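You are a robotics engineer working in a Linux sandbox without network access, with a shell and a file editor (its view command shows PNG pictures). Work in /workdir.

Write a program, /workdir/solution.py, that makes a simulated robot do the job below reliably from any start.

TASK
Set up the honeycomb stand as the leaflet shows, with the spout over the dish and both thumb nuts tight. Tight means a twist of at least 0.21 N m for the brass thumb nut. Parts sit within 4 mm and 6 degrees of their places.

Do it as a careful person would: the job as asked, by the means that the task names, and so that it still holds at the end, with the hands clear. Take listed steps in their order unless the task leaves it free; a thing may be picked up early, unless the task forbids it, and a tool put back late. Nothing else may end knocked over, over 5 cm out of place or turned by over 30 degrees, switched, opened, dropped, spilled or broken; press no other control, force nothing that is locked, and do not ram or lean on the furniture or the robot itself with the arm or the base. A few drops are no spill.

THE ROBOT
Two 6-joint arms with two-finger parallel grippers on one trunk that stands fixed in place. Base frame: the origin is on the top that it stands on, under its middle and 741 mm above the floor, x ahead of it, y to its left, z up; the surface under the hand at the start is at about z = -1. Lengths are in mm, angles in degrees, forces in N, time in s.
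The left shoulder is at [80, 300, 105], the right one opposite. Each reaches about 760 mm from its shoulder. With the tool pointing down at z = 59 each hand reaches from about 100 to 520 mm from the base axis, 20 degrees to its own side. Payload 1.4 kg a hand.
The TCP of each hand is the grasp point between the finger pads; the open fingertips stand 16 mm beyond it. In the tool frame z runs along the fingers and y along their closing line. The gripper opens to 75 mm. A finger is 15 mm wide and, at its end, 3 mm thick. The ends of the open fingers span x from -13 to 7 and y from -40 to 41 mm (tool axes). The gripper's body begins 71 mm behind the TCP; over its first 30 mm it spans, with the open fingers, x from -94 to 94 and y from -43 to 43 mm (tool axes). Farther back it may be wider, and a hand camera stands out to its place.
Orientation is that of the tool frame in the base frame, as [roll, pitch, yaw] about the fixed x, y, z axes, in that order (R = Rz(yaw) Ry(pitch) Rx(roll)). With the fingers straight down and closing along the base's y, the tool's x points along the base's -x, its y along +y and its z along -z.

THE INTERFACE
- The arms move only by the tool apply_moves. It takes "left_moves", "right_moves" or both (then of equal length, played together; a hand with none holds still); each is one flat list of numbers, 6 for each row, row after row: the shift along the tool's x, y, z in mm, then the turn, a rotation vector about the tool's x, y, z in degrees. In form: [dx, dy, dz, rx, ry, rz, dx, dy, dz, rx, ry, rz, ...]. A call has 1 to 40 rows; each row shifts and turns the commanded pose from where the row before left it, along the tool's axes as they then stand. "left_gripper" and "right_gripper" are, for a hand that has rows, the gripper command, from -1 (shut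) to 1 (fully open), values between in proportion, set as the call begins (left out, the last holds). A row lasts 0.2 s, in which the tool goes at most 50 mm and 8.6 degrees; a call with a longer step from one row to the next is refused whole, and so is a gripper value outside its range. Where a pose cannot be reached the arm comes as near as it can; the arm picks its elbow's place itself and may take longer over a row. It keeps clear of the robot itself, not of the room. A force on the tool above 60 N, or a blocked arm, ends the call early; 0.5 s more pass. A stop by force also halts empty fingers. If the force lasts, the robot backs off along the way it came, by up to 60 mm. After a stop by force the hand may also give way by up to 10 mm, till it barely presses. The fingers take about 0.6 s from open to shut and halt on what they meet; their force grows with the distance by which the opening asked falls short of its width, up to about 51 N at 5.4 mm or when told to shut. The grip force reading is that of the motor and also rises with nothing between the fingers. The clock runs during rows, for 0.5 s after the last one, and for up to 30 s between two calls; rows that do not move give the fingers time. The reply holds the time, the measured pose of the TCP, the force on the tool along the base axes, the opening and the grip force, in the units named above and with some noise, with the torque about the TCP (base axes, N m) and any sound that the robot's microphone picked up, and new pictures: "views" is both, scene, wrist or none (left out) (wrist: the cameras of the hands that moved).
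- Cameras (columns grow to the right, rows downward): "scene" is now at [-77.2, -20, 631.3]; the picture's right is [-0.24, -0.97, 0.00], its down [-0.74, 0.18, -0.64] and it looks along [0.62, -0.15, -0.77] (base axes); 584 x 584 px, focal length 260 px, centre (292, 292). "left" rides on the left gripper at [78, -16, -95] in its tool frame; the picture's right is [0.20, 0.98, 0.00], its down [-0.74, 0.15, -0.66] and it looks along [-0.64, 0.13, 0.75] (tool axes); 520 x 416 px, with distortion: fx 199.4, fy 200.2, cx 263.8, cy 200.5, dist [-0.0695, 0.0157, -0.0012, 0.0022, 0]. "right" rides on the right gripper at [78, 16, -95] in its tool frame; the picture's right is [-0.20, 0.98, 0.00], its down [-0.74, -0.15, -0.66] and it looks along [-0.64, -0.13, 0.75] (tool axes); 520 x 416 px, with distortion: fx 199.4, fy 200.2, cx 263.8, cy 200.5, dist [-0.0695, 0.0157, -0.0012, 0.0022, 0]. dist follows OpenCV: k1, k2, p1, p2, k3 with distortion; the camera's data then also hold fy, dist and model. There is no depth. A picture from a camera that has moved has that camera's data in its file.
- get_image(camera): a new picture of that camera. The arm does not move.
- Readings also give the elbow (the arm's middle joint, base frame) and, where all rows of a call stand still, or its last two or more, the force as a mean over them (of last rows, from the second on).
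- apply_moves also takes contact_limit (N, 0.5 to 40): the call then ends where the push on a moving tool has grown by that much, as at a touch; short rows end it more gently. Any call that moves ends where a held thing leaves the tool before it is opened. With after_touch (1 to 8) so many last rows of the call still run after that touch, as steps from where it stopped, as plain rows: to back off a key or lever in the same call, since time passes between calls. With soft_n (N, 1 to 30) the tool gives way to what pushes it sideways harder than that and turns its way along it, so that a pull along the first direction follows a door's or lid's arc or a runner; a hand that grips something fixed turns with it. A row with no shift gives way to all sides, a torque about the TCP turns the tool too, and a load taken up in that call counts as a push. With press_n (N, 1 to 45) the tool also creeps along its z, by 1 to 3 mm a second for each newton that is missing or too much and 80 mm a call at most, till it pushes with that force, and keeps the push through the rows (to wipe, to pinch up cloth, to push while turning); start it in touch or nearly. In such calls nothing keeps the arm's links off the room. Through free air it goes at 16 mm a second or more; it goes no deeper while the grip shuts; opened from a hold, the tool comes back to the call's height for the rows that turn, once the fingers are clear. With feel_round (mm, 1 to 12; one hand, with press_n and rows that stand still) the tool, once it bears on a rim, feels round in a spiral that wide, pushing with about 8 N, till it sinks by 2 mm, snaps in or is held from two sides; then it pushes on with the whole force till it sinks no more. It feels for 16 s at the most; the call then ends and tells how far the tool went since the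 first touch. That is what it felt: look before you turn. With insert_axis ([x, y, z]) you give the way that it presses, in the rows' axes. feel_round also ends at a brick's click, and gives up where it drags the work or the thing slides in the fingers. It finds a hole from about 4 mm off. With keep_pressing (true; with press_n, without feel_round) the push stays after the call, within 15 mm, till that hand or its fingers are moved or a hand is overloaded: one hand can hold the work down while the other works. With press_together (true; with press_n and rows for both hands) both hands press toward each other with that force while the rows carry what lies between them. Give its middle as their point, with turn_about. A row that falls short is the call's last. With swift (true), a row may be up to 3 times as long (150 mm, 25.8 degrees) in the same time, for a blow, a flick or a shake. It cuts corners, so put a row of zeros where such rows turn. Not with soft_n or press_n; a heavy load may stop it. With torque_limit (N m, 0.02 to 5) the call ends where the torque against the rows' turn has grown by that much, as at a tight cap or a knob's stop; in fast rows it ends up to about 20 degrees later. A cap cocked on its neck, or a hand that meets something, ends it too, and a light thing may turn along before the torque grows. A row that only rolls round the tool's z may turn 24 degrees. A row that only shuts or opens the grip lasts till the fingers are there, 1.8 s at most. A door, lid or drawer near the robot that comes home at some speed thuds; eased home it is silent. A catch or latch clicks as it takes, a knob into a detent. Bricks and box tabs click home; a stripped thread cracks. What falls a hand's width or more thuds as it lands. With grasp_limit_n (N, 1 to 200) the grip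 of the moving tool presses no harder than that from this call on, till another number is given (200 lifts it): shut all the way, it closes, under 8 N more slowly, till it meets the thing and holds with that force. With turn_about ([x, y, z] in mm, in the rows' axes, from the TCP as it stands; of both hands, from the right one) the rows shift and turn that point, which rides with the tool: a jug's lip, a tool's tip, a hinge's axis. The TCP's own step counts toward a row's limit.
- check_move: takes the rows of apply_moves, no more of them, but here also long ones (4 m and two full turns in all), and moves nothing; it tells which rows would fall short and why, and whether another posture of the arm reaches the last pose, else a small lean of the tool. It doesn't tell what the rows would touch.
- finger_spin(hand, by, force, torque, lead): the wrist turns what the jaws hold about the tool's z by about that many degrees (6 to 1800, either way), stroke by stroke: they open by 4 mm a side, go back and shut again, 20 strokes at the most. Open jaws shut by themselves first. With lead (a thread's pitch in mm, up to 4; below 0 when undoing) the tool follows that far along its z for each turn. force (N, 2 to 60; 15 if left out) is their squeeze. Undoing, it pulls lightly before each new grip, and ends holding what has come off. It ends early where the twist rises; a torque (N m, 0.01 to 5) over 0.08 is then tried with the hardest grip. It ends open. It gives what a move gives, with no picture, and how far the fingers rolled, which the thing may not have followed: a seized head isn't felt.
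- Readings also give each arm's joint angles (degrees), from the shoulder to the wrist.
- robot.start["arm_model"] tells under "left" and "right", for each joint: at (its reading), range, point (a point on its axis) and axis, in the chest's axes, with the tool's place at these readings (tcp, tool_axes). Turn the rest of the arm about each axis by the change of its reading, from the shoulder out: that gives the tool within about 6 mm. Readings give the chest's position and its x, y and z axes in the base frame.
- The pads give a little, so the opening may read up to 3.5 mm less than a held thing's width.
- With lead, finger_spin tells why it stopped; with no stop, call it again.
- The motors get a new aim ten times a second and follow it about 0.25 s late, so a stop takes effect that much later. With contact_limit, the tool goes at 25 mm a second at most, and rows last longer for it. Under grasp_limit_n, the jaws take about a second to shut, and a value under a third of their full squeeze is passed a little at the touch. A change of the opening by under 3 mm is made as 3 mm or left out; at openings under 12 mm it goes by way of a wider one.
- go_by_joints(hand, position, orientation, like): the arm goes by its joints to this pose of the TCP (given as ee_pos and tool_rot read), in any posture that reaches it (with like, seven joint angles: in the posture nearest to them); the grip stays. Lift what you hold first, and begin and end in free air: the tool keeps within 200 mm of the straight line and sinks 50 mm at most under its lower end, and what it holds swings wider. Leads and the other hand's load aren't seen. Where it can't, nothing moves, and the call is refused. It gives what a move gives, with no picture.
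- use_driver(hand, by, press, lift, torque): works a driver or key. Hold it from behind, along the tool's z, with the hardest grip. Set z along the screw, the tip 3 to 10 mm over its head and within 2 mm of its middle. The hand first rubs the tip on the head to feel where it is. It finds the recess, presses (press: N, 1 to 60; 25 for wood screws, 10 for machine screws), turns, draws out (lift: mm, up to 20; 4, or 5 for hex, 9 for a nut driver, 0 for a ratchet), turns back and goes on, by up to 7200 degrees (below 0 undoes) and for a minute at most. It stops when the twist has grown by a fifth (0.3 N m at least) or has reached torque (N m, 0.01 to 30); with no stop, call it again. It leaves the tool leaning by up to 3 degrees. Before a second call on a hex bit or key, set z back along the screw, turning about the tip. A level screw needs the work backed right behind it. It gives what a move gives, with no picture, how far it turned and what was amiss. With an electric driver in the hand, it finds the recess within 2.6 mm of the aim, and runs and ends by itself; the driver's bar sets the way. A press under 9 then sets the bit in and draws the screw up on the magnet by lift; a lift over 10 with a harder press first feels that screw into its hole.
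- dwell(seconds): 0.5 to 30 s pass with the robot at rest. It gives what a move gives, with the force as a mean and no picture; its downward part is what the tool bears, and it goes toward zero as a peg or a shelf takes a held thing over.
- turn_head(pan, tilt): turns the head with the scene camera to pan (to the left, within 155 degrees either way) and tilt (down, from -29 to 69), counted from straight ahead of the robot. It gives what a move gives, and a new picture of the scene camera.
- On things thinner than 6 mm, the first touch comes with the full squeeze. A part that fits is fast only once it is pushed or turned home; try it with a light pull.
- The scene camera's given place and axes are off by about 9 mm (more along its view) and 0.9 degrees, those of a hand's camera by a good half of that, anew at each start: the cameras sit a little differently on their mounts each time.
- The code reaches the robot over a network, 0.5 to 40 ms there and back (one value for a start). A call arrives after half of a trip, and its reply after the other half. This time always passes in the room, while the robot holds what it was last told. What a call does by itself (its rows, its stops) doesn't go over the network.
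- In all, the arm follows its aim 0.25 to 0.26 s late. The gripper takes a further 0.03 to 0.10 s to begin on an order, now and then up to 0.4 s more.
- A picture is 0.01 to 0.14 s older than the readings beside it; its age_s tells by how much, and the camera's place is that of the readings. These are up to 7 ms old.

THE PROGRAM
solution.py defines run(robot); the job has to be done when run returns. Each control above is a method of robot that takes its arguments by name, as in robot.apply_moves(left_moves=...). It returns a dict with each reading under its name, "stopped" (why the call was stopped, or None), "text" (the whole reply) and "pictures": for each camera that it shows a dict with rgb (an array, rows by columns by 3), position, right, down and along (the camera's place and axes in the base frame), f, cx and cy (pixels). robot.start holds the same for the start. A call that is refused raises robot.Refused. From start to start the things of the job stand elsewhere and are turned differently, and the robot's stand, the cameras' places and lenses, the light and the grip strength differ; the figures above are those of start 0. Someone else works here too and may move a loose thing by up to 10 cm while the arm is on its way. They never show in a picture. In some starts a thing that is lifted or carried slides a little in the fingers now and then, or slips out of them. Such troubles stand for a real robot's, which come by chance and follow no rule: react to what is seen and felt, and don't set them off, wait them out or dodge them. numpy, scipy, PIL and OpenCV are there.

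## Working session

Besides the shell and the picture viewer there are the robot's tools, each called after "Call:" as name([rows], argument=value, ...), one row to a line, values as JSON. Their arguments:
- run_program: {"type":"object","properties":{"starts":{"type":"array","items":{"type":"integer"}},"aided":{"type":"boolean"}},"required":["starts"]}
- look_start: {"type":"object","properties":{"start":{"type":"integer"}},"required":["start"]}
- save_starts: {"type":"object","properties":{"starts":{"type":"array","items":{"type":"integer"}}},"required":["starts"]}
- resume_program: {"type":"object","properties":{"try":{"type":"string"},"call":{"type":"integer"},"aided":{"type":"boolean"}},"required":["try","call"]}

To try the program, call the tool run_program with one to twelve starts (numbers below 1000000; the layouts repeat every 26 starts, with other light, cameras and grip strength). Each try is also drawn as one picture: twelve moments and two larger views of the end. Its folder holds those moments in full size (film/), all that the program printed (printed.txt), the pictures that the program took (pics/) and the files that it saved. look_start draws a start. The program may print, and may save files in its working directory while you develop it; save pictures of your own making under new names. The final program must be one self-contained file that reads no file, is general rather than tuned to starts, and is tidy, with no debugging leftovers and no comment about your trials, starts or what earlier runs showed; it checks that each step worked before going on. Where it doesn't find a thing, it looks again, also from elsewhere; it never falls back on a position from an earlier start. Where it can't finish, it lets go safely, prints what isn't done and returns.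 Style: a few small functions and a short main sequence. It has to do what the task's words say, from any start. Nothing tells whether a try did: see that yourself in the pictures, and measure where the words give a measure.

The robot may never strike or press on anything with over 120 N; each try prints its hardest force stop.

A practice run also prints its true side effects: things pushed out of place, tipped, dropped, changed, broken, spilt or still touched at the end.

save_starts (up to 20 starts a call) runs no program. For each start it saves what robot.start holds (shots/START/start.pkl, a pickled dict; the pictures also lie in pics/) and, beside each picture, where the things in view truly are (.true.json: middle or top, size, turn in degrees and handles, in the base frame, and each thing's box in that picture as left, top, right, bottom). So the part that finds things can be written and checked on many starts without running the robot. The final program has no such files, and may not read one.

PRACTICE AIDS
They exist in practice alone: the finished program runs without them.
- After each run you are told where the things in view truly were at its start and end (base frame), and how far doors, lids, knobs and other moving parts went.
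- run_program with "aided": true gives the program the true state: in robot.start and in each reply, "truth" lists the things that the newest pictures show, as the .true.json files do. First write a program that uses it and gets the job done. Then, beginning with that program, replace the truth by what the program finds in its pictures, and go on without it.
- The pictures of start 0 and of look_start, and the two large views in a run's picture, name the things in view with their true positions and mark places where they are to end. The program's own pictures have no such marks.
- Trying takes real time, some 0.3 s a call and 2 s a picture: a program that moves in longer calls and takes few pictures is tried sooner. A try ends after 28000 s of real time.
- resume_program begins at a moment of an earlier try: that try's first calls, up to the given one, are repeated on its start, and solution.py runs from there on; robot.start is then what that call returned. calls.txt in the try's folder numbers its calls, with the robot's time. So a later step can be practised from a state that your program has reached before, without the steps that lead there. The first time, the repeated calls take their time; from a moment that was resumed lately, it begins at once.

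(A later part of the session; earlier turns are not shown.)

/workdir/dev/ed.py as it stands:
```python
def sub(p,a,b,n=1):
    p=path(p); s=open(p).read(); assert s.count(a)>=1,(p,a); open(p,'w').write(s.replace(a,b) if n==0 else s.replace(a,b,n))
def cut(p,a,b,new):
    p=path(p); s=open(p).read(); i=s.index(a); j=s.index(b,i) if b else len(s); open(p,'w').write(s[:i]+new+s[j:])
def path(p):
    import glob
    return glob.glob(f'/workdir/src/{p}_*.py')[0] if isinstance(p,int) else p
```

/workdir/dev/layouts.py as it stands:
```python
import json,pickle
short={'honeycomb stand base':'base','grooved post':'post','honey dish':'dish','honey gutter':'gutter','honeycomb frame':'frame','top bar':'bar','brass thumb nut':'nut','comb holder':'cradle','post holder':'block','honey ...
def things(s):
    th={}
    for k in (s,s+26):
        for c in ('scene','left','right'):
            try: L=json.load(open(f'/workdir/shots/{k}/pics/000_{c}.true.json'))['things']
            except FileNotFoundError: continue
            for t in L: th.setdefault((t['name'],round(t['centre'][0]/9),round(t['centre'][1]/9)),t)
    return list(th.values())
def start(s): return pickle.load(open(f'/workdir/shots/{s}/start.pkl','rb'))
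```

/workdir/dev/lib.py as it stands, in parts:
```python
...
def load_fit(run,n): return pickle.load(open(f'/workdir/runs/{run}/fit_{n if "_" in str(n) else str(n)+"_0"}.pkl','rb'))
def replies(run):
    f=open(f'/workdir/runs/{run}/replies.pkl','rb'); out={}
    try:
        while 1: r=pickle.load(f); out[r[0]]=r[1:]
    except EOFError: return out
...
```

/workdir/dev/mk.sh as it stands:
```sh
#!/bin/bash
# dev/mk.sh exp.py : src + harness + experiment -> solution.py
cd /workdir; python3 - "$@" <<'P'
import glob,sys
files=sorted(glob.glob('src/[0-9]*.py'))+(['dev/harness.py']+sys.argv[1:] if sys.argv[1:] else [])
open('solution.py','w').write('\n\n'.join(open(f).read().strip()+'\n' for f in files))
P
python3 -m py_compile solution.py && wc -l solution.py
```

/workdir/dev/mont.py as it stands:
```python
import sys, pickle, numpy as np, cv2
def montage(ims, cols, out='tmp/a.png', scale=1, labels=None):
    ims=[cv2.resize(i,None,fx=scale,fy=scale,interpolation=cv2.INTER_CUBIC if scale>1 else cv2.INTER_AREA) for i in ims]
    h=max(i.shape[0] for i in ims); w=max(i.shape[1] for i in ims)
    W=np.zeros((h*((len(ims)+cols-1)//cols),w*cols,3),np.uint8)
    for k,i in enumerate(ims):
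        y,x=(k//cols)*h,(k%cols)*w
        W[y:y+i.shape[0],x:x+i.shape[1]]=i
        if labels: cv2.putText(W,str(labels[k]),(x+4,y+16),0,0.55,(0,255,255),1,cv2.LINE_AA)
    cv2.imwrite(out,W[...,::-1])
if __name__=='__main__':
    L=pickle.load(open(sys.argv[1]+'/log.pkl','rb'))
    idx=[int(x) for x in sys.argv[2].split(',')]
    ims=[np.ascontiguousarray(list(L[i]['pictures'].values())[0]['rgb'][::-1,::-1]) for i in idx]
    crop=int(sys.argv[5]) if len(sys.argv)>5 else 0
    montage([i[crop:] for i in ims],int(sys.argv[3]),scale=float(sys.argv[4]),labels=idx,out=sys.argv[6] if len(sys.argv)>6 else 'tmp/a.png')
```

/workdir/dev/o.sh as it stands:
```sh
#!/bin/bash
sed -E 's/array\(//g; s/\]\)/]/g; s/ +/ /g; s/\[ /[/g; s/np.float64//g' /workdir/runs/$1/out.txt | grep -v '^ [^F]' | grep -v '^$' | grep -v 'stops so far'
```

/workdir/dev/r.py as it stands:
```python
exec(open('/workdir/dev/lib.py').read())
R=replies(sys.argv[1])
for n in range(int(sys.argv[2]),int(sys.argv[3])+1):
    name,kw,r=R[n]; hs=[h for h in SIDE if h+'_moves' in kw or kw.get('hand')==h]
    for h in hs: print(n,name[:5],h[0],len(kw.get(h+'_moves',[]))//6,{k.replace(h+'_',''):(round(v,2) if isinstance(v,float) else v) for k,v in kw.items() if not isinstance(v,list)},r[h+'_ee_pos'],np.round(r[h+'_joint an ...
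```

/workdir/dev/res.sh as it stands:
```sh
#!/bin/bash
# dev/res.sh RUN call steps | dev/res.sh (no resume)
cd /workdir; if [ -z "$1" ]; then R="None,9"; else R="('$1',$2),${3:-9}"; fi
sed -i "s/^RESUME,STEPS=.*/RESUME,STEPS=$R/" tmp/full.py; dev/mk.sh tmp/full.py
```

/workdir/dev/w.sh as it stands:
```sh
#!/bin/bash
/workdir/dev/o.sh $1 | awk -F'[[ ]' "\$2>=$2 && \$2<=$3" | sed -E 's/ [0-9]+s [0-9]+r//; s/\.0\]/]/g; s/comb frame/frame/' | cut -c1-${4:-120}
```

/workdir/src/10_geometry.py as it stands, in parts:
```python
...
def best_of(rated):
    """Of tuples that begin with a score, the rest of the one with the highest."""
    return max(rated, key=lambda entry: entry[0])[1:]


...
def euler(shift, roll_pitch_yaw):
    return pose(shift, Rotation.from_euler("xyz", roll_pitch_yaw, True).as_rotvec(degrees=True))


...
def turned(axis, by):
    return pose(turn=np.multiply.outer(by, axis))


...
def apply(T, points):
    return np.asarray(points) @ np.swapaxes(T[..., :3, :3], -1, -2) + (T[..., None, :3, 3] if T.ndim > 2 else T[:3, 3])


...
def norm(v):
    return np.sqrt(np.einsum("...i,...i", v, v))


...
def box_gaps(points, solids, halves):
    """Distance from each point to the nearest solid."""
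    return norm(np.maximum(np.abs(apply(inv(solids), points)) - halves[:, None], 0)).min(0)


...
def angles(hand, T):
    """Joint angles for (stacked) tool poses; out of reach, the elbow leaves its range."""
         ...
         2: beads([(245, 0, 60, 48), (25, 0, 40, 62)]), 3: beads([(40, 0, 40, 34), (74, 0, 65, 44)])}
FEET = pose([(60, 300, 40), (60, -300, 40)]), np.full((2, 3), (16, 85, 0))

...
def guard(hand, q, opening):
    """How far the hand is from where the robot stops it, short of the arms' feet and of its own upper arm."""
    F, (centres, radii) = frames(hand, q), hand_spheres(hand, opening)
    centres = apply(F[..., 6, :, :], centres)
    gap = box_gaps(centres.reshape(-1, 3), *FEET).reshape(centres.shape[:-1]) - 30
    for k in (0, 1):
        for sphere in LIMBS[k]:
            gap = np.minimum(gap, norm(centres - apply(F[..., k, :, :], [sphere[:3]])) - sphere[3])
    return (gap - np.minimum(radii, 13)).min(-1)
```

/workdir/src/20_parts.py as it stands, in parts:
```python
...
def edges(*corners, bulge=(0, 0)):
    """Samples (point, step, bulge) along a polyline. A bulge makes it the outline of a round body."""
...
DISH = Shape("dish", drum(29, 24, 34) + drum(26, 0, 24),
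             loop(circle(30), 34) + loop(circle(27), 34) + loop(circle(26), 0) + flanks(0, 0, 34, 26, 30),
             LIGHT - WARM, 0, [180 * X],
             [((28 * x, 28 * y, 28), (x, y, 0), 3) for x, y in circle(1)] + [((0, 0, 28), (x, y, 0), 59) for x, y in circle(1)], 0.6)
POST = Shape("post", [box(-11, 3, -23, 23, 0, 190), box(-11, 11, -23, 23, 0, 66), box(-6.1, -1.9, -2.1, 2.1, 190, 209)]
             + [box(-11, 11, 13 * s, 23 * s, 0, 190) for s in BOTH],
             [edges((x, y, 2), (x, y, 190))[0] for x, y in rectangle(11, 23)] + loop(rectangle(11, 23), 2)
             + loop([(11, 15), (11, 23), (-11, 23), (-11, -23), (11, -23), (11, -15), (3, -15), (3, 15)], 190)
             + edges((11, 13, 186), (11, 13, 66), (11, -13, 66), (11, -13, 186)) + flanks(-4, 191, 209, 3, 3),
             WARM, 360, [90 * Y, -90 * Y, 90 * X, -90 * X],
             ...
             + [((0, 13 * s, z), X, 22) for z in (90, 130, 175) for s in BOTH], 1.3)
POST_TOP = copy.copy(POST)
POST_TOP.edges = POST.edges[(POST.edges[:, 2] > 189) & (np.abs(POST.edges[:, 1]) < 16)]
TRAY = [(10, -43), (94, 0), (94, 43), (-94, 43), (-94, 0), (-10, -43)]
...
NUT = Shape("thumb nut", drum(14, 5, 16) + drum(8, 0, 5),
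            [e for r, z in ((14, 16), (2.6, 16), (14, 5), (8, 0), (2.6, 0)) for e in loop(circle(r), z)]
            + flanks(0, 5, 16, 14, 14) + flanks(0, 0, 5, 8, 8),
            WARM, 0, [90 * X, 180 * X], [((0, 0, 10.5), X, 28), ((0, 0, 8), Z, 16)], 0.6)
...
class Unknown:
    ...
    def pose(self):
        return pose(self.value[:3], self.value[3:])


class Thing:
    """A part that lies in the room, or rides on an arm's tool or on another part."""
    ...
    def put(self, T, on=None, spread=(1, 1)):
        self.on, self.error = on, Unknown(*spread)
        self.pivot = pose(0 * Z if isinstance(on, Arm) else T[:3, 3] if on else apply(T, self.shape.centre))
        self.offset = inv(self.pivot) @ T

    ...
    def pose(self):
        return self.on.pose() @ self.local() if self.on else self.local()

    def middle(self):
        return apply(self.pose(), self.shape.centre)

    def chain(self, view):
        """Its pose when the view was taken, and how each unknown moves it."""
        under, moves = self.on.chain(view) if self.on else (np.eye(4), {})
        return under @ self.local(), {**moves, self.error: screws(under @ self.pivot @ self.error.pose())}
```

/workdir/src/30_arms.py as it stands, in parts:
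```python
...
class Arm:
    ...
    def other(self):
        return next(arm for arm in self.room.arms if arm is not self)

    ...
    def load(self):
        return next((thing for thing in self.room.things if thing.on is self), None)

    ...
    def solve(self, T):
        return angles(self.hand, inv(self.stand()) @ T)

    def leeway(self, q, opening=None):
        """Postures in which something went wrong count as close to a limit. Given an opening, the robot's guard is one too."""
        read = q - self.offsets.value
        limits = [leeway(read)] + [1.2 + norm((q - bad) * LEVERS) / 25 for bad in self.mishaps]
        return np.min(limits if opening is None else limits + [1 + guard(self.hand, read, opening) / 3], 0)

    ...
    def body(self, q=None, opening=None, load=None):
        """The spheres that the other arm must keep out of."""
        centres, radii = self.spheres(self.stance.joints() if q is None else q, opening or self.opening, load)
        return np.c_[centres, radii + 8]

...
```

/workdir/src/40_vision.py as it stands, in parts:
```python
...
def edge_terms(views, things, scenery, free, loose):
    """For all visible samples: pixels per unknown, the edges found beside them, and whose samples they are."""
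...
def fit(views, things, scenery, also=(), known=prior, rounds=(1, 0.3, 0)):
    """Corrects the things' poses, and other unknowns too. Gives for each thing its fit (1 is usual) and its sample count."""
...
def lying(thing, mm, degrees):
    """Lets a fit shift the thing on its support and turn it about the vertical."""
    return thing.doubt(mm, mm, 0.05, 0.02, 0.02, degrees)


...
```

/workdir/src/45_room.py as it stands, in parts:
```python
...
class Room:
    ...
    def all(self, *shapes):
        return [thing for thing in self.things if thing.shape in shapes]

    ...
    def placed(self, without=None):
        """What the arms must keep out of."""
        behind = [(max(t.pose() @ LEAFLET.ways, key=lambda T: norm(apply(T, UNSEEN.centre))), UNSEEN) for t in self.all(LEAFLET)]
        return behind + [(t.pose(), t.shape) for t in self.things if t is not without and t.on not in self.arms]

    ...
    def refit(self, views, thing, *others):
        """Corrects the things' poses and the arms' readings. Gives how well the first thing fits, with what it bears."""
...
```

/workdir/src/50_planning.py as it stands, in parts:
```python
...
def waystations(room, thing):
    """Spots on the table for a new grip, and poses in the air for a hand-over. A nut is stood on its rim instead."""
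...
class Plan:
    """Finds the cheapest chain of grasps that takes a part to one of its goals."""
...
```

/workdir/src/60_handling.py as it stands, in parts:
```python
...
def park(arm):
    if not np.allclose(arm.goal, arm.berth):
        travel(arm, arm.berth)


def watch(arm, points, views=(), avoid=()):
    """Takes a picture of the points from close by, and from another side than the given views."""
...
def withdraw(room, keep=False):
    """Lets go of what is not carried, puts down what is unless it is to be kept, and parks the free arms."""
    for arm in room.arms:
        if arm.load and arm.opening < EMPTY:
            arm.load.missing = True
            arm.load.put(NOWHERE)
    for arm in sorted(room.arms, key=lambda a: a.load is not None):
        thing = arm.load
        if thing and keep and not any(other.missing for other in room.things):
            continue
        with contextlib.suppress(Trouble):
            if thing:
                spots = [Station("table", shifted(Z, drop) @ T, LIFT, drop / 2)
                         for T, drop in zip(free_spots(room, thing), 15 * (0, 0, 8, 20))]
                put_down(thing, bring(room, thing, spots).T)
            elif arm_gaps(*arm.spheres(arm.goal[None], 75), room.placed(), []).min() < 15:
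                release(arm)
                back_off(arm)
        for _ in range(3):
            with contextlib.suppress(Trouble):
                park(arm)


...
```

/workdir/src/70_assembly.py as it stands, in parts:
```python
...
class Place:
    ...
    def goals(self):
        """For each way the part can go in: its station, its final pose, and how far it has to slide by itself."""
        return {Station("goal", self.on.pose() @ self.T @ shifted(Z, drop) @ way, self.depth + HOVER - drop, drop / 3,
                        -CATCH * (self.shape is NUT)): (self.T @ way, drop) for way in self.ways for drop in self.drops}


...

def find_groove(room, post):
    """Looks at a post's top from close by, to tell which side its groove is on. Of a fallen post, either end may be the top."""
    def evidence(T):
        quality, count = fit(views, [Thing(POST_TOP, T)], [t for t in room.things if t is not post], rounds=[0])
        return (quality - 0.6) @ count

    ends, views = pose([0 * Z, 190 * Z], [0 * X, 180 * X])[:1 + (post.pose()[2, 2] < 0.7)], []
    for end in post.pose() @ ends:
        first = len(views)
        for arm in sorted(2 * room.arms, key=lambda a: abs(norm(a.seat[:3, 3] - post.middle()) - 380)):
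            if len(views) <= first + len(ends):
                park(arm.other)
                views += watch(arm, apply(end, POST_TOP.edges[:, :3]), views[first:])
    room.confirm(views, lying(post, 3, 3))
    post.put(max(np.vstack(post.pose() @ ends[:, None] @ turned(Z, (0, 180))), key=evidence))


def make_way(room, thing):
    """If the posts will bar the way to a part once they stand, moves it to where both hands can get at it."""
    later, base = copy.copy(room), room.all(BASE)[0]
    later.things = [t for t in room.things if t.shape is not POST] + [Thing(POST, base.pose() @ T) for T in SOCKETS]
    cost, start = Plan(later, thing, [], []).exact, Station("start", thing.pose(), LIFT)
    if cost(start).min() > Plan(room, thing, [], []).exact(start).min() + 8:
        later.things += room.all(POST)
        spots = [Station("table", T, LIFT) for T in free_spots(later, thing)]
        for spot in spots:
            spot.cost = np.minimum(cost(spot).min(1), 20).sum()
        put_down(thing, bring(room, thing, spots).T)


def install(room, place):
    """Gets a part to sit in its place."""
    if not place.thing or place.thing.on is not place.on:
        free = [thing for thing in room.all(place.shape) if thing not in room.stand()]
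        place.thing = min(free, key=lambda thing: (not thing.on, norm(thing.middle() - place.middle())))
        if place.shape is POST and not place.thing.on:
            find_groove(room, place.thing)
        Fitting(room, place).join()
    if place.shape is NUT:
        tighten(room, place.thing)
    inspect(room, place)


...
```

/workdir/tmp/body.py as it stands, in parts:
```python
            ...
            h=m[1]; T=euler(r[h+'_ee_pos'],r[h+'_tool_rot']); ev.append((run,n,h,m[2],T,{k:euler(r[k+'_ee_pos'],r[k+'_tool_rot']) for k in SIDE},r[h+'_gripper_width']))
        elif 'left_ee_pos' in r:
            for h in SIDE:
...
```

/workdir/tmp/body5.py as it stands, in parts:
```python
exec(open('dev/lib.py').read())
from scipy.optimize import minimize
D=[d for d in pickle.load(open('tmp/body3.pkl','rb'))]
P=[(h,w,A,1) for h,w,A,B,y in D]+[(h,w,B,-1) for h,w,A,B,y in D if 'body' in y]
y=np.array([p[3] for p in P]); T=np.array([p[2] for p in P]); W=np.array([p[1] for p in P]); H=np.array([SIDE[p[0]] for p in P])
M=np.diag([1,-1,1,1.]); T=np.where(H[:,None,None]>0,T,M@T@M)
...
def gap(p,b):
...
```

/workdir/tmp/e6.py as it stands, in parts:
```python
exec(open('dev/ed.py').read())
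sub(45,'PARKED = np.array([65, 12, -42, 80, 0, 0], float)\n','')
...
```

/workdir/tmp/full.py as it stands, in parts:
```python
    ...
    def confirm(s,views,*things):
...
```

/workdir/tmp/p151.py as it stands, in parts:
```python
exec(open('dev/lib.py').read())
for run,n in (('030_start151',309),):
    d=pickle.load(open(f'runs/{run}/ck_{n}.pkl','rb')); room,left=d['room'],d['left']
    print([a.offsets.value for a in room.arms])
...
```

View /workdir/tmp/v.png

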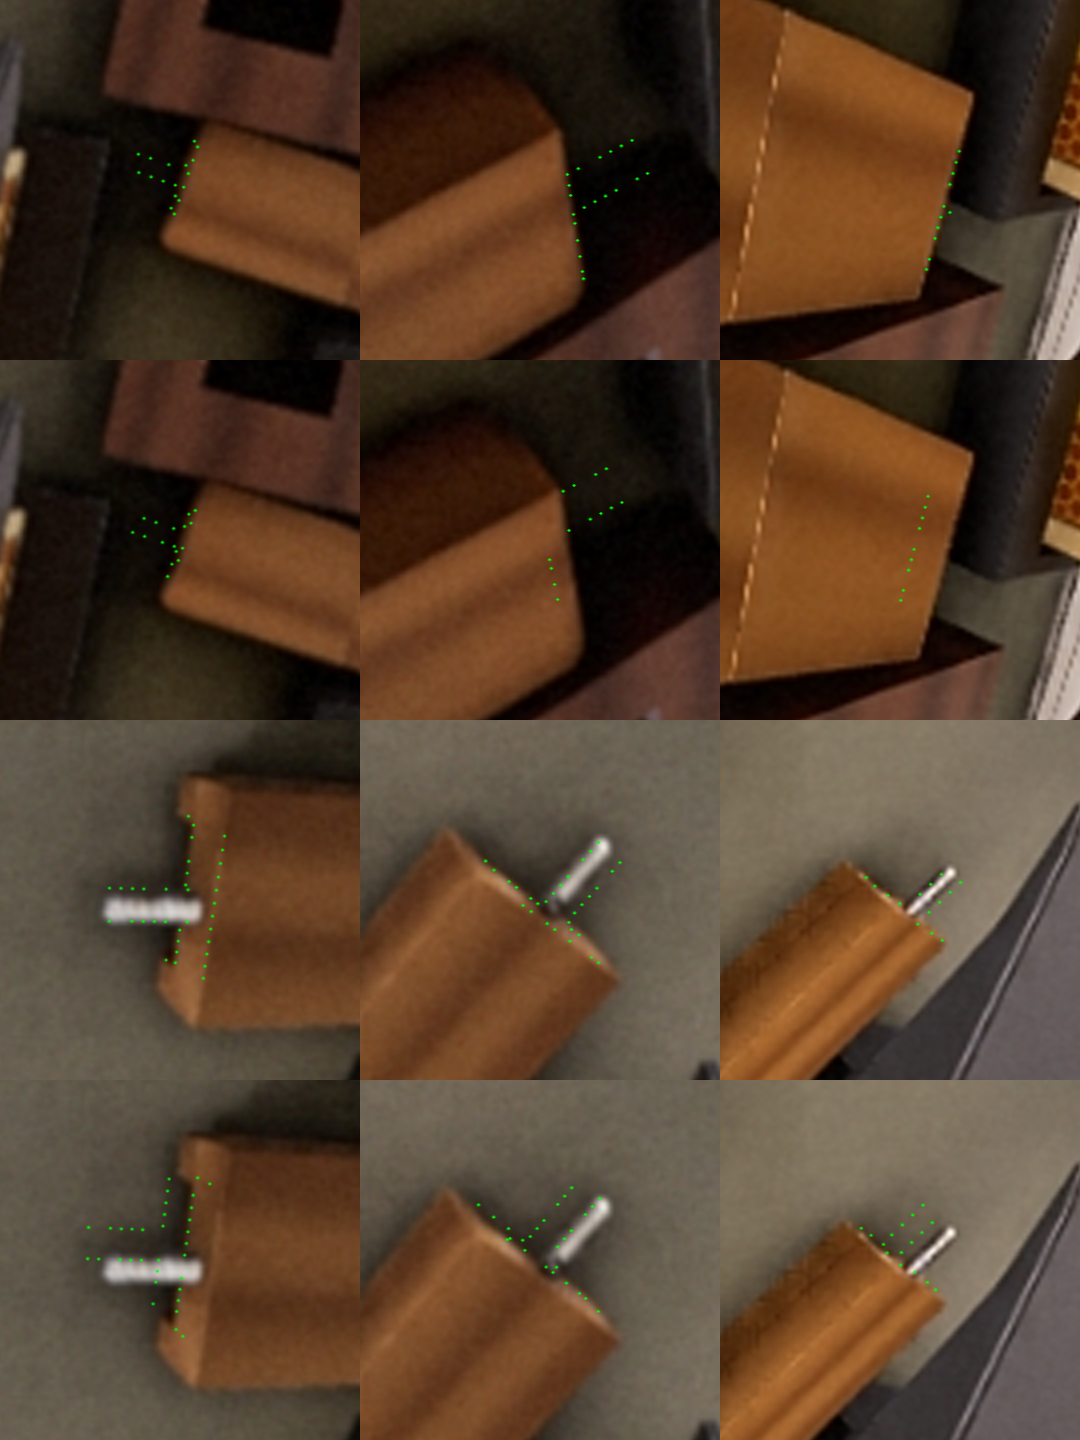

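```bash
cd /workdir && cat > tmp/a1.py <<'E'
exec(open('dev/lib.py').read())
STUD=copy.copy(POST); STUD.edges=POST.edges[POST.edges[:,2]>190.5]
for n in ('210_0','547_0'):
    room,views,things,tr,res=load_fit('034_start217',n)
    post=things[0]; sc=[t for t in room.things if t is not post]
    for k,T in enumerate(post.pose()@pose([0*Z,192*Z],[0*Y,180*X])):
        vs=views[3*k:3*k+3]; post.put(T); q=room.refit(vs,lying(post,3,3))
        for W in post.pose()@turned(Z,(0,180)):
            t=Thing(STUD,W); s=edge_terms(vs,[t],sc,[t.error],0)[2][:,0]
            print(n,k,round(q,2),fit(vs,[Thing(POST_TOP,W)],sc,rounds=[0]),len(s),s.sum()/(len(s)+5))
E
python3 tmp/a1.py
```

```text
210_0 0 0.57 (array([0.31]), array([52])) 24 0.3525791341883452
210_0 0 0.57 (array([0.27]), array([52])) 24 0.28238650890562533
210_0 1 0.54 (array([0.51]), array([76])) 31 0.4679595618767457
210_0 1 0.54 (array([0.52]), array([80])) 32 0.2870160420692677
547_0 0 0.62 (array([0.83]), array([59])) 27 0.38785294707486173
547_0 0 0.62 (array([0.59]), array([52])) 23 0.18356870152638294
547_0 1 0.7 (array([0.28]), array([103])) 34 0.4281375079105298
547_0 1 0.7 (array([0.09]), array([104])) 34 0.20086798566775635
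```

```bash
cd /workdir && sed -i 's/^STUD=copy.copy(POST);/STUD=object.__new__(Shape); STUD.__dict__.update(POST.__dict__);/' tmp/a1.py; python3 tmp/a1.py
```

```text
210_0 0 1.23 (array([0.88]), array([47])) 22 0.06709410282948941
210_0 0 1.23 (array([0.21]), array([39])) 18 0.06260319232411427
210_0 1 0.97 (array([0.64]), array([78])) 32 0.5240205699527586
210_0 1 0.97 (array([0.33]), array([76])) 32 0.2596882194205112
547_0 0 1.11 (array([0.97]), array([58])) 27 0.3129155140268267
547_0 0 1.11 (array([0.19]), array([50])) 23 0.19372524746618833
547_0 1 0.9 (array([0.49]), array([101])) 40 0.017577941992789822
547_0 1 0.9 (array([0.24]), array([100])) 41 0.016748135059100132
```

```bash
cd /workdir && cat > tmp/e.py <<'E'
exec(open('dev/ed.py').read())
cut(70,'def find_groove','def make_way','''def find_groove(room, post):
    """Looks at a post's top from close by, to tell which side its groove is on. Gives how clearly a stud shows, and the pose."""
    views = []
    for arm in sorted(2 * room.arms, key=lambda a: abs(norm(a.seat[:3, 3] - post.middle()) - 380)):
        if len(views) < 2 + fallen(post):
            park(arm.other)
            views += watch(arm, apply(post.pose(), POST_TOP.edges[:, :3]), views)
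    room.confirm(views, lying(post, 3, 3))
    ways = post.pose() @ turned(Z, (0, 180))
    post.put(max(ways, key=lambda T: fit(views, [Thing(POST_TOP, T)], room.things, rounds=[0])[0]))
    stud = Thing(STUD, post.pose())
    strengths = edge_terms(views, [stud], room.things, [stud.error], 0)[2][:, 0]
    return strengths.sum() / (len(strengths) + 5), post.pose()


def fallen(thing):
    return thing.pose()[2, 2] < 0.7


def find_top(room, post):
    """Of a fallen post, either end may be the top."""
    first = find_groove(room, post)
    if fallen(post):
        post.put(post.pose() @ pose(192 * Z, 180 * X))
        post.put(*best_of([first, find_groove(room, post)]))


''')
sub(70,'            find_groove(room, place.thing)','            find_top(room, place.thing)')
sub(20,'POST_TOP = copy.copy(POST)\n','POST_TOP, STUD = copy.copy(POST), copy.copy(POST)\nSTUD.edges = POST.edges[POST.edges[:, 2] > 190.5]\n')
E
python3 tmp/e.py; grep -n -A3 "def best_of" src/*; dev/res.sh 033_start217 189 1
```

```text
src/10_geometry.py:32:def best_of(rated):
src/10_geometry.py-33-    """Of tuples that begin with a score, the rest of the one with the highest."""
src/10_geometry.py-34-    return max(rated, key=lambda entry: entry[0])[1:]
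src/10_geometry.py-35-
1837 solution.py
```

Call:
resume_program(try="033_start217", call=189, aided=true)

```text
start 217: the program ran to its end; ended at 746 s after 60 calls; force stops 0; side effects: none; picture: runs/035_start217/film.png
truly, at the start (base frame, mm): honeycomb stand base middle [368.0, 36.0, 17.0], turned -97.0 degrees; grooved post middle [182.0, 78.0, 104.0], turned 56.0 degrees; grooved post middle [408.0, 451.0, 104.0], turned -83.0 degrees; honey dish middle [142.0, -21.0, 17.0], turned 176.0 degrees; honey gutter middle [462.0, -250.0, 11.0], turned 86.0 degrees; honeycomb frame middle [513.0, 302.0, 56.0], turned -96.0 degrees; top bar middle [185.0, -251.0, 6.0], turned 98.0 degrees; brass thumb nut middle [377.0, -198.0, 8.0], turned 130.0 degrees; brass thumb nut middle [232.0, 134.0, 8.0], turned -122.0 degrees; post holder middle [353.0, 330.0, 14.0], turned 83.0 degrees; comb holder middle [513.0, 302.0, 11.0], turned -96.0 degrees; honeycomb stand leaflet middle [659.0, 1.0, 132.0], turned -97.0 degrees
truly, at the end (base frame, mm): honeycomb stand base middle [368.0, 36.0, 17.0], turned -97.0 degrees; grooved post middle [384.0, -76.0, 113.0], turned 83.0 degrees; grooved post middle [411.0, 142.0, 113.0], turned -97.0 degrees; honey dish middle [327.0, 41.0, 44.0], turned -166.0 degrees; honey gutter middle [462.0, -250.0, 11.0], turned 86.0 degrees; honeycomb frame middle [513.0, 302.0, 56.0], turned -96.0 degrees; top bar middle [185.0, -251.0, 6.0], turned 98.0 degrees; brass thumb nut middle [377.0, -198.0, 8.0], turned 130.0 degrees; brass thumb nut middle [232.0, 134.0, 8.0], turned -122.0 degrees
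```

```bash
cd /workdir && dev/w.sh 035_start217 189 400 140 | grep -v "conf base" | head -40; dev/w.sh 033_start212 55 100 200; python3 dev/r.py 033_start212 58 96 | cut -c1-130
```

```text
[189] checkpoint post
[200] conf post 3 [1.2] [-1.2 -0.4 0] 0.3
[200] top 3 [0.9 48]
[200] top 3 [0.3 26]
[210] conf post 3 [1] [-1.5 0.6 0] 0.5
[210] top 3 [0.7 75]
[210] top 3 [0.5 66]
[215] conf post 1 [1.1] [-0.1 1.7 0] 0.1
[222] conf post 1 [1.1] [-2.3 -0.7 -0] 0.4
[222] took left 45.4 [-6.1 -0.3 158.2]
[232] conf post 4 [1.2] [-0.2 0.1 -0.1] 0.2
[234] settled [-0.5 -0.4 22.6] [109.2 29.5 113]y-180t0 [-110.3 28.8 135]y0t0
[238] conf post 2 [1.1] [0.9 -0.0 -0.4] 0.3
[238] IN [0.8 0.5 2] [109.2 29.5 113]y-180t0 [-110.3 28.8 113]y0t0 
[242] insp 2 1.1 [0.1 0.1 1.6 -0.3 -0.1 0.6] [109.2 29.5 113]y-180t0 [-110.5 29.8 113]y0t0
[249] FINAL dish [0.0 -41.3 44]y-69t0 | post [109.2 29.5 113]y-180t0 [-110.5 29.8 113]y0t0 | tter | rame | bar | nut 
[55] checkpoint dish
[59] conf dish 1 [1.2] [0.6 1.4 0] 0.4
[61] TEXT left hand out of reach, approached as far as the arm can: row 1 (row 1: the arm would meet the robot's body; short by 5.0 mm and 0.0 degrees)
[61] PRINT dish: out of reach
[66] checkpoint dish
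[69] conf dish 1 [1.1] [-0.5 -0.1 0] 0.3
[72] TEXT left hand out of reach, approached as far as the arm can: row 1 (row 1: the arm would meet the robot's body; short by 7.0 mm and 0.0 degrees)
[73] PRINT dish: out of reach
[78] checkpoint dish
[81] conf dish 1 [0.8] [-0.4 -2.8 -0] 1.9
[86] TEXT left hand out of reach, approached as far as the arm can: row 5 (row 5: the arm would meet the robot's body; short by 5.0 mm and 0.0 degrees)
[87] PRINT dish: out of reach
[87] checkpoint dish
[88] TEXT left hand out of reach, approached as far as the arm can: row 1 (row 1: the arm would meet the robot's body; short by 8.0 mm and 2.0 degrees)
[89] PRINT dish: out of reach
58 apply l 14 {'gripper': 1.0} [35.4, 89.7, 74.8] [76, -18, 0, 134, 61, 80, 87] F [0.2, -0.1, 0.5] w 75.1 0.2  
59 apply l 1 {'views': 'wrist'} [34.9, 89.4, 74.7] [76, -18, 0, 134, 60, 80, 87] F [0.1, 1.1, 0.3] w 75.1 0.0  
60 apply l 3 {} [30.8, 88.1, 51.3] [78, -16, 0, 138, 54, 80, 88] F [0.6, 0.2, 1.4] w 75.1 0.1  
61 apply l 2 {} [29.8, 88.3, 50.0] [78, -16, 0, 138, 54, 80, 88] F [0.4, 1.1, 0.7] w 75.1 0.1  
62 apply l 2 {} [29.8, 88.4, 50.0] [78, -16, 0, 138, 54, 80, 88] F [0.7, 0.1, 0.6] w 75.1 0.0  
63 apply l 1 {'gripper': 1.0} [29.8, 88.4, 50.0] [78, -16, 0, 138, 54, 80, 88] F [-0.2, -0.1, 0.9] w 75.1 0.1  
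64 apply l 6 {} [35.5, 90.4, 76.6] [76, -18, 0, 133, 61, 80, 87] F [-0.8, 0.0, -1.2] w 75.1 0.0  
65 apply l 21 {} [365.4, 229.4, 215.9] [5, -4, 0, 90, 69, 84, 43] F [-3.4, -0.7, -2.6] w 75.1 0.0  
66 apply l 21 {} [221.1, 653.9, 339.4] [-66, 11, 0, 48, 76, 90, 1] F [-0.2, -0.3, 0.5] w 75.1 0.1  
67 apply l 21 {} [385.0, 244.0, 151.3] [0, 12, 0, 86, 72, 75, 22] F [1.5, -0.3, 2.2] w 75.1 0.1  
68 apply l 21 {'gripper': 1.0} [57.9, 91.5, 51.7] [60, 13, 0, 123, 68, 61, 43] F [1.1, -0.6, 0.5] w 75.1 0.1  
69 apply l 1 {'views': 'wrist'} [57.9, 91.5, 51.7] [60, 13, 0, 123, 68, 61, 43] F [0.5, -0.3, 0.9] w 75.1 0.0  
70 apply l 3 {} [39.8, 92.3, 38.3] [63, 14, 0, 127, 63, 59, 45] F [-0.2, -0.8, -1.3] w 75.1 0.1  
71 apply l 2 {} [30.2, 94.3, 27.5] [64, 15, 0, 130, 59, 58, 47] F [1.4, -0.3, 0.8] w 75.1 0.1  
72 apply l 1 {} [29.4, 95.0, 25.8] [65, 14, 0, 130, 59, 58, 47] F [-0.7, 0.0, -1.6] w 75.1 0.0  
73 go_by l 0 {'hand': 'left'} [29.4, 95.4, 25.7] [65, 14, 0, 130, 59, 58, 47] F [-0.4, 0.8, -0.7] w 75.1 0.1  
74 apply l 2 {} [29.6, 95.3, 25.8] [64, 14, 0, 130, 59, 58, 47] F [0.4, 0.2, 0.0] w 75.1 0.2  
75 apply l 1 {'gripper': 1.0} [29.6, 95.3, 25.8] [64, 14, 0, 130, 59, 58, 47] F [0.3, -0.2, -0.3] w 75.1 0.1  
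76 apply l 6 {} [49.5, 93.8, 46.5] [61, 14, 0, 125, 66, 59, 43] F [-0.3, 0.4, 0.1] w 75.1 0.0  
77 apply l 21 {} [396.2, 268.2, 156.5] [-4, 13, 0, 85, 72, 76, 22] F [1.4, 0.9, 0.1] w 75.1 0.0  
78 apply l 20 {} [224.6, 653.4, 337.9] [-65, 11, 0, 48, 76, 91, 1] F [0.0, -1.6, -2.6] w 75.1 0.0  
79 apply l 36 {} [260.8, 122.4, 232.7] [58, -16, 0, 99, 72, 105, -55] F [1.6, -0.9, 2.2] w 75.1 0.0  
80 apply l 35 {'gripper': 1.0} [2.5, 105.5, 73.6] [135, -26, 0, 143, 57, 110, -94] F [-1.0, 0.0, 0.6] w 75.1 0.1  
81 apply l 1 {'views': 'wrist'} [2.3, 105.8, 73.3] [135, -26, 0, 143, 57, 110, -94] F [-0.2, 0.3, 1.5] w 75.1 0.0  
82 apply l 4 {} [7.2, 97.3, 53.9] [132, -26, 0, 147, 50, 110, -100] F [-0.1, 0.8, 0.3] w 75.1 0.0  
83 apply l 2 {} [6.3, 93.1, 46.7] [132, -24, 0, 148, 47, 110, -101] F [-2.8, 2.0, 12.9] w 74.8 0.0  
84 apply l 2 {} [8.8, 95.4, 38.2] [129, -24, 0, 149, 46, 107, -103] F [-8.4, 4.8, 26.7] w 74.5 0.0  
85 apply l 1 {'grasp_limit_n': 200, 'gripper': -1.0} [15.2, 80.4, 38.6] [128, -23, 0, 151, 40, 112, -104] F [0.4, 1.4, 8.0] w 57.0
86 apply l 8 {} [17.2, 84.0, 45.3] [128, -25, 0, 150, 44, 111, -104] F [-1.2, -0.5, -0.9] w 57.0 54.8  
87 go_by l 0 {'hand': 'left'} [17.3, 83.9, 45.1] [128, -25, 0, 150, 44, 111, -104] F [-0.5, -0.1, -1.3] w 57.0 54.7  
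88 apply l 35 {} [17.3, 83.9, 45.2] [128, -25, 0, 150, 44, 111, -104] F [-0.7, -0.4, -0.2] w 57.0 54.3  
89 go_by l 0 {'hand': 'left'} [17.2, 83.9, 45.2] [128, -25, 0, 150, 44, 111, -104] F [-0.1, -0.4, -1.1] w 57.0 54.0  
90 apply l 25 {} [119.7, 65.5, 207.7] [107, -34, 0, 126, 58, 123, -76] F [-0.2, 1.0, -2.0] w 57.0 54.5  
91 apply l 25 {} [399.1, 5.8, 62.2] [54, 38, 0, 74, 65, 110, -85] F [-0.4, 0.6, -1.2] w 57.0 54.4  
92 apply l 1 {'views': 'wrist'} [399.0, 5.8, 62.2] [54, 38, 0, 74, 65, 110, -85] F [-0.1, 0.8, 0.1] w 57.0 55.0  
93 apply r 36 {} [284.3, -171.8, 242.2] [67, -19, 0, 117, 55, 156, -13] F [0.3, -0.4, 0.2] w 75.1 0.0  
94 apply r 35 {} [213.0, -69.0, 93.6] [86, -5, 0, 132, 37, 136, -34] F [-0.1, 0.0, -2.2] w 75.1 0.1  
95 apply r 1 {'views': 'wrist'} [212.9, -69.2, 93.5] [86, -5, 0, 132, 37, 136, -34] F [0.2, 1.0, 1.0] w 75.1 0.1  
96 apply l 4 {} [394.7, 3.8, 46.7] [53, 40, 0, 74, 66, 108, -85] F [-1.1, 1.3, -1.4] w 57.0 54.5  
```

```bash
cd /workdir && cat > tmp/body8.py <<'E'
__name__='x'
exec(open('tmp/body5.py').read())
q=angles('left',T); g0=guard('left',q,W)
k=(abs(T[:,1,3])<135)&((y>0)|(g0>3)); T,p,y=T[k],np.float32(p[k]),y[k]; r=np.float32(np.minimum(r,13)); print(len(y),(y<0).sum())
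def G(b):
    B=pose([(b[0],0,b[1]),(b[4],0,b[5])],[0*Y,b[7]*Y]); Hh=np.array([(b[2],b[2],b[3]),(0,0,b[6])])
    return (np.minimum(box_gaps(p.reshape(-1,3),B[:1],Hh[:1])-b[9],box_gaps(p.reshape(-1,3),B[1:],Hh[1:])-b[8]).reshape(p.shape[:2])-r).min(1)
f=lambda b:(np.log1p(np.logaddexp(0,-y*G(b)/2))*np.where(y>0,1,3)).mean()
o=minimize(f,[-5,30,16,0,-60,250,200,-19,25,30],method='Powell',options=dict(maxfev=600))
for b in (o.x,np.r_[o.x.round()[:8],30,30]):
    g=G(b); print(b,f(b),'ok',np.percentile(g[y>0],[.5,2,10,25]),'fail',np.percentile(g[y<0],[50,80,90,95,98]))
E
python3 tmp/body8.py
```

```text
4069 1628
[  0.12  28.68  20.87   3.72 -52.94 249.29 187.91 -18.74  29.68  30.48] 0.6992166034641824 ok [-12.8  -10.85  -7.08  -2.84] fail [-7.32 -1.35  3.22 18.5  36.05]
[  0.  29.  21.   4. -53. 249. 188. -19.  30.  30.] 0.6999710738570395 ok [-13.23 -11.32  -7.59  -3.2 ] fail [-7.64 -1.55  2.83 18.11 35.53]
```

```bash
cd /workdir && cat > tmp/e.py <<'E'
exec(open('dev/ed.py').read())
sub(10,'FEET = pose([(60, 300, 40), (60, -300, 40)]), np.full((2, 3), (16, 85, 0))','FEET = pose([(60, 300, 40), (60, -300, 40), (0, 0, 30)]), np.array([(16, 85, 0), (16, 85, 0), (22, 22, 4)])')
sub(10,"short of the arms' feet and of its own upper arm","short of the feet of the arms and the pole, and of its own upper arm")
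E
python3 tmp/e.py; cat > tmp/a1.py <<'E'
exec(open('dev/lib.py').read())
R=replies('033_start212')
for n in (61,72,86,88):
    r=R[n][2]; print(n,guard('left',angles('left',euler(r['left_ee_pos'],r['left_tool_rot'])),r['left_gripper_width']))
r=replies('033_start222')[98][2]; print(r['left_ee_pos'],guard('left',angles('left',euler(r['left_ee_pos'],r['left_tool_rot'])),r['left_gripper_width']),angles('left',euler(r['left_ee_pos'],r['left_tool_rot'])))
for run,n,sh in (('033_start212',55,DISH),('033_start206',569,NUT)):
    d=pickle.load(open(f'runs/{run}/ck_{n}.pkl','rb')); room,left=d['room'],d['left']
    for th in room.all(sh):
        P=Plan(room,th,list(left[0].goals()),waystations(room,th)); ch=P.chain(); print(th.middle(),P.total)
        for s,a,G,w in ch: q=a.solve(s.held@G); print('  ',s.kind,a.hand,q[-1].round(),a.leeway(q,min(w+24,75)))
E
python3 tmp/a1.py;  dev/res.sh 033_start206 569 1
```

```text
61 -5.112592646704286
72 -6.017724971158747
86 2.8327886328066185
88 2.722395646249751
[183.8, 363.5, 101.5] 6.965341890893285 [-39.73  -0.19  54.7   80.74  41.2   33.9 ]
[ 40.7  104.07  17.06] 1.0294116135412483
   start left [-125.  -45.   66.   35.   38.  -43.] [5.95 6.74 8.84]
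   goal left [ 20.  -9.  43.  54. -50.  85.] [27.28 27.31]
[150.06 209.58   7.98] 10.215208272631864
   start left [-29.  -7.  44.  67.  -8. -28.] [14.52 13.87 12.79]
   table left [-52.  -4.  41.  56.  44. -94.] [21.57 21.18 20.78]
   goal left [-20.  43. -62.  66.   7.  -8.] [2.05 5.4  4.96 1.62]
[327.97 218.42   7.97] 5.000755329548993
   start left [  0.  -4.  43.  40. -44.  72.] [30.35 29.98 29.62]
   goal left [-20.  43. -62.  66.   7.  -8.] [2.05 5.4  4.96 1.62]
1837 solution.py
```

Call:
resume_program(try="033_start206", call=569, aided=true)

```text
start 206: the program ran to its end; ended at 1891 s after 178 calls; force stops 0; side effects: none; picture: runs/036_start206/film.png
truly, at the start (base frame, mm): honeycomb stand base middle [473.0, 82.0, 11.0], turned -145.0 degrees; grooved post middle [449.0, 426.0, 99.0], turned -174.0 degrees; grooved post middle [650.0, 73.0, 99.0], turned 122.0 degrees; honey dish middle [90.0, -54.0, 11.0], turned -161.0 degrees; honey gutter middle [268.0, -212.0, 5.0], turned 61.0 degrees; honeycomb frame middle [741.0, 260.0, 50.0], turned -144.0 degrees; top bar middle [200.0, -92.0, 0.0], turned -146.0 degrees; brass thumb nut middle [326.0, 213.0, 2.0], turned -41.0 degrees; brass thumb nut middle [150.0, 206.0, 2.0], turned 94.0 degrees; post holder middle [629.0, 344.0, 8.0], turned 40.0 degrees; honeycomb stand leaflet middle [664.0, -84.0, 127.0], turned -139.0 degrees; egg pan leaflet middle [735.0, -304.0, 127.0], turned 40.0 degrees; comb holder middle [741.0, 260.0, 5.0], turned -144.0 degrees; slotted bridge middle [666.0, -578.0, -1.0], turned 40.0 degrees
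truly, at the end (base frame, mm): honeycomb stand base middle [473.0, 82.0, 11.0], turned -145.0 degrees; grooved post middle [579.0, 122.0, 108.0], turned -145.0 degrees; grooved post middle [400.0, -5.0, 108.0], turned 35.0 degrees; honey dish middle [449.0, 115.0, 38.0], turned 85.0 degrees; honey gutter middle [478.0, 75.0, 80.0], turned -145.0 degrees; honeycomb frame middle [490.0, 58.0, 141.0], turned 36.0 degrees; top bar middle [491.0, 58.0, 199.0], turned -144.0 degrees; brass thumb nut middle [583.0, 125.0, 213.0], turned 4.0 degrees; brass thumb nut middle [150.0, 206.0, 2.0], turned 94.0 degrees
```

```bash
cd /workdir && dev/w.sh 036_start206 569 900 140 | grep -v "conf base" | head -50
```

```text
[569] checkpoint thumb nut
[573] conf thumb nut 1 [1.2] [-0.9 -1.6 -0] 0.5
[580] conf thumb nut 1 [1] [0.1 -0.3 -1.4] 1.1
[580] took left 26.9 [0.2 6.2 16.6]
[588] conf thumb nut 4 [0.9] [-1.4 -0.1 1.4] 1.3
[594] settled [1.0 -0.3 1.1] [-113.4 28.1 225]y165t0
[601] stroke left 75 90.0
[608] conf thumb nut 2 [1.4] [0.2 0.1 -0.1] 0.2
[732] STOP stopped in row 12 (left hand): the torque grew by the amount asked; the commanded pose is now the measured one
[732] TEXT stopped in row 12 (left hand): the torque grew by the amount asked; the commanded pose is now the measured one
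[738] STOP stopped in row 4 (left hand): the torque grew by the amount asked; the commanded pose is now the measured one
[738] TEXT stopped in row 4 (left hand): the torque grew by the amount asked; the commanded pose is now the measured one
[742] insp 2 1.4 [-2.0 -0.0 -2.4 -2.1 1.0 -0] [-114.8 27.9 219]y149t0
[747] FINAL dish [0.7 -40.8 44]y-130t0 | post [-109.8 28.0 114]y0t0 [109.7 29.4 114]y-180t0 | tter [-0.1 8.6 86]y0t0 | rame [-0.2 29.4 147]y
```

```bash
cd /workdir && cat > tmp/e.py <<'E'
exec(open('dev/ed.py').read())
sub(60,'room.placed(), []).min() < 15:','room.placed(), [arm.other.body(load=arm.other.load)]).min() < 15:')
E
python3 tmp/e.py; dev/res.sh
```

```text
1837 solution.py
```

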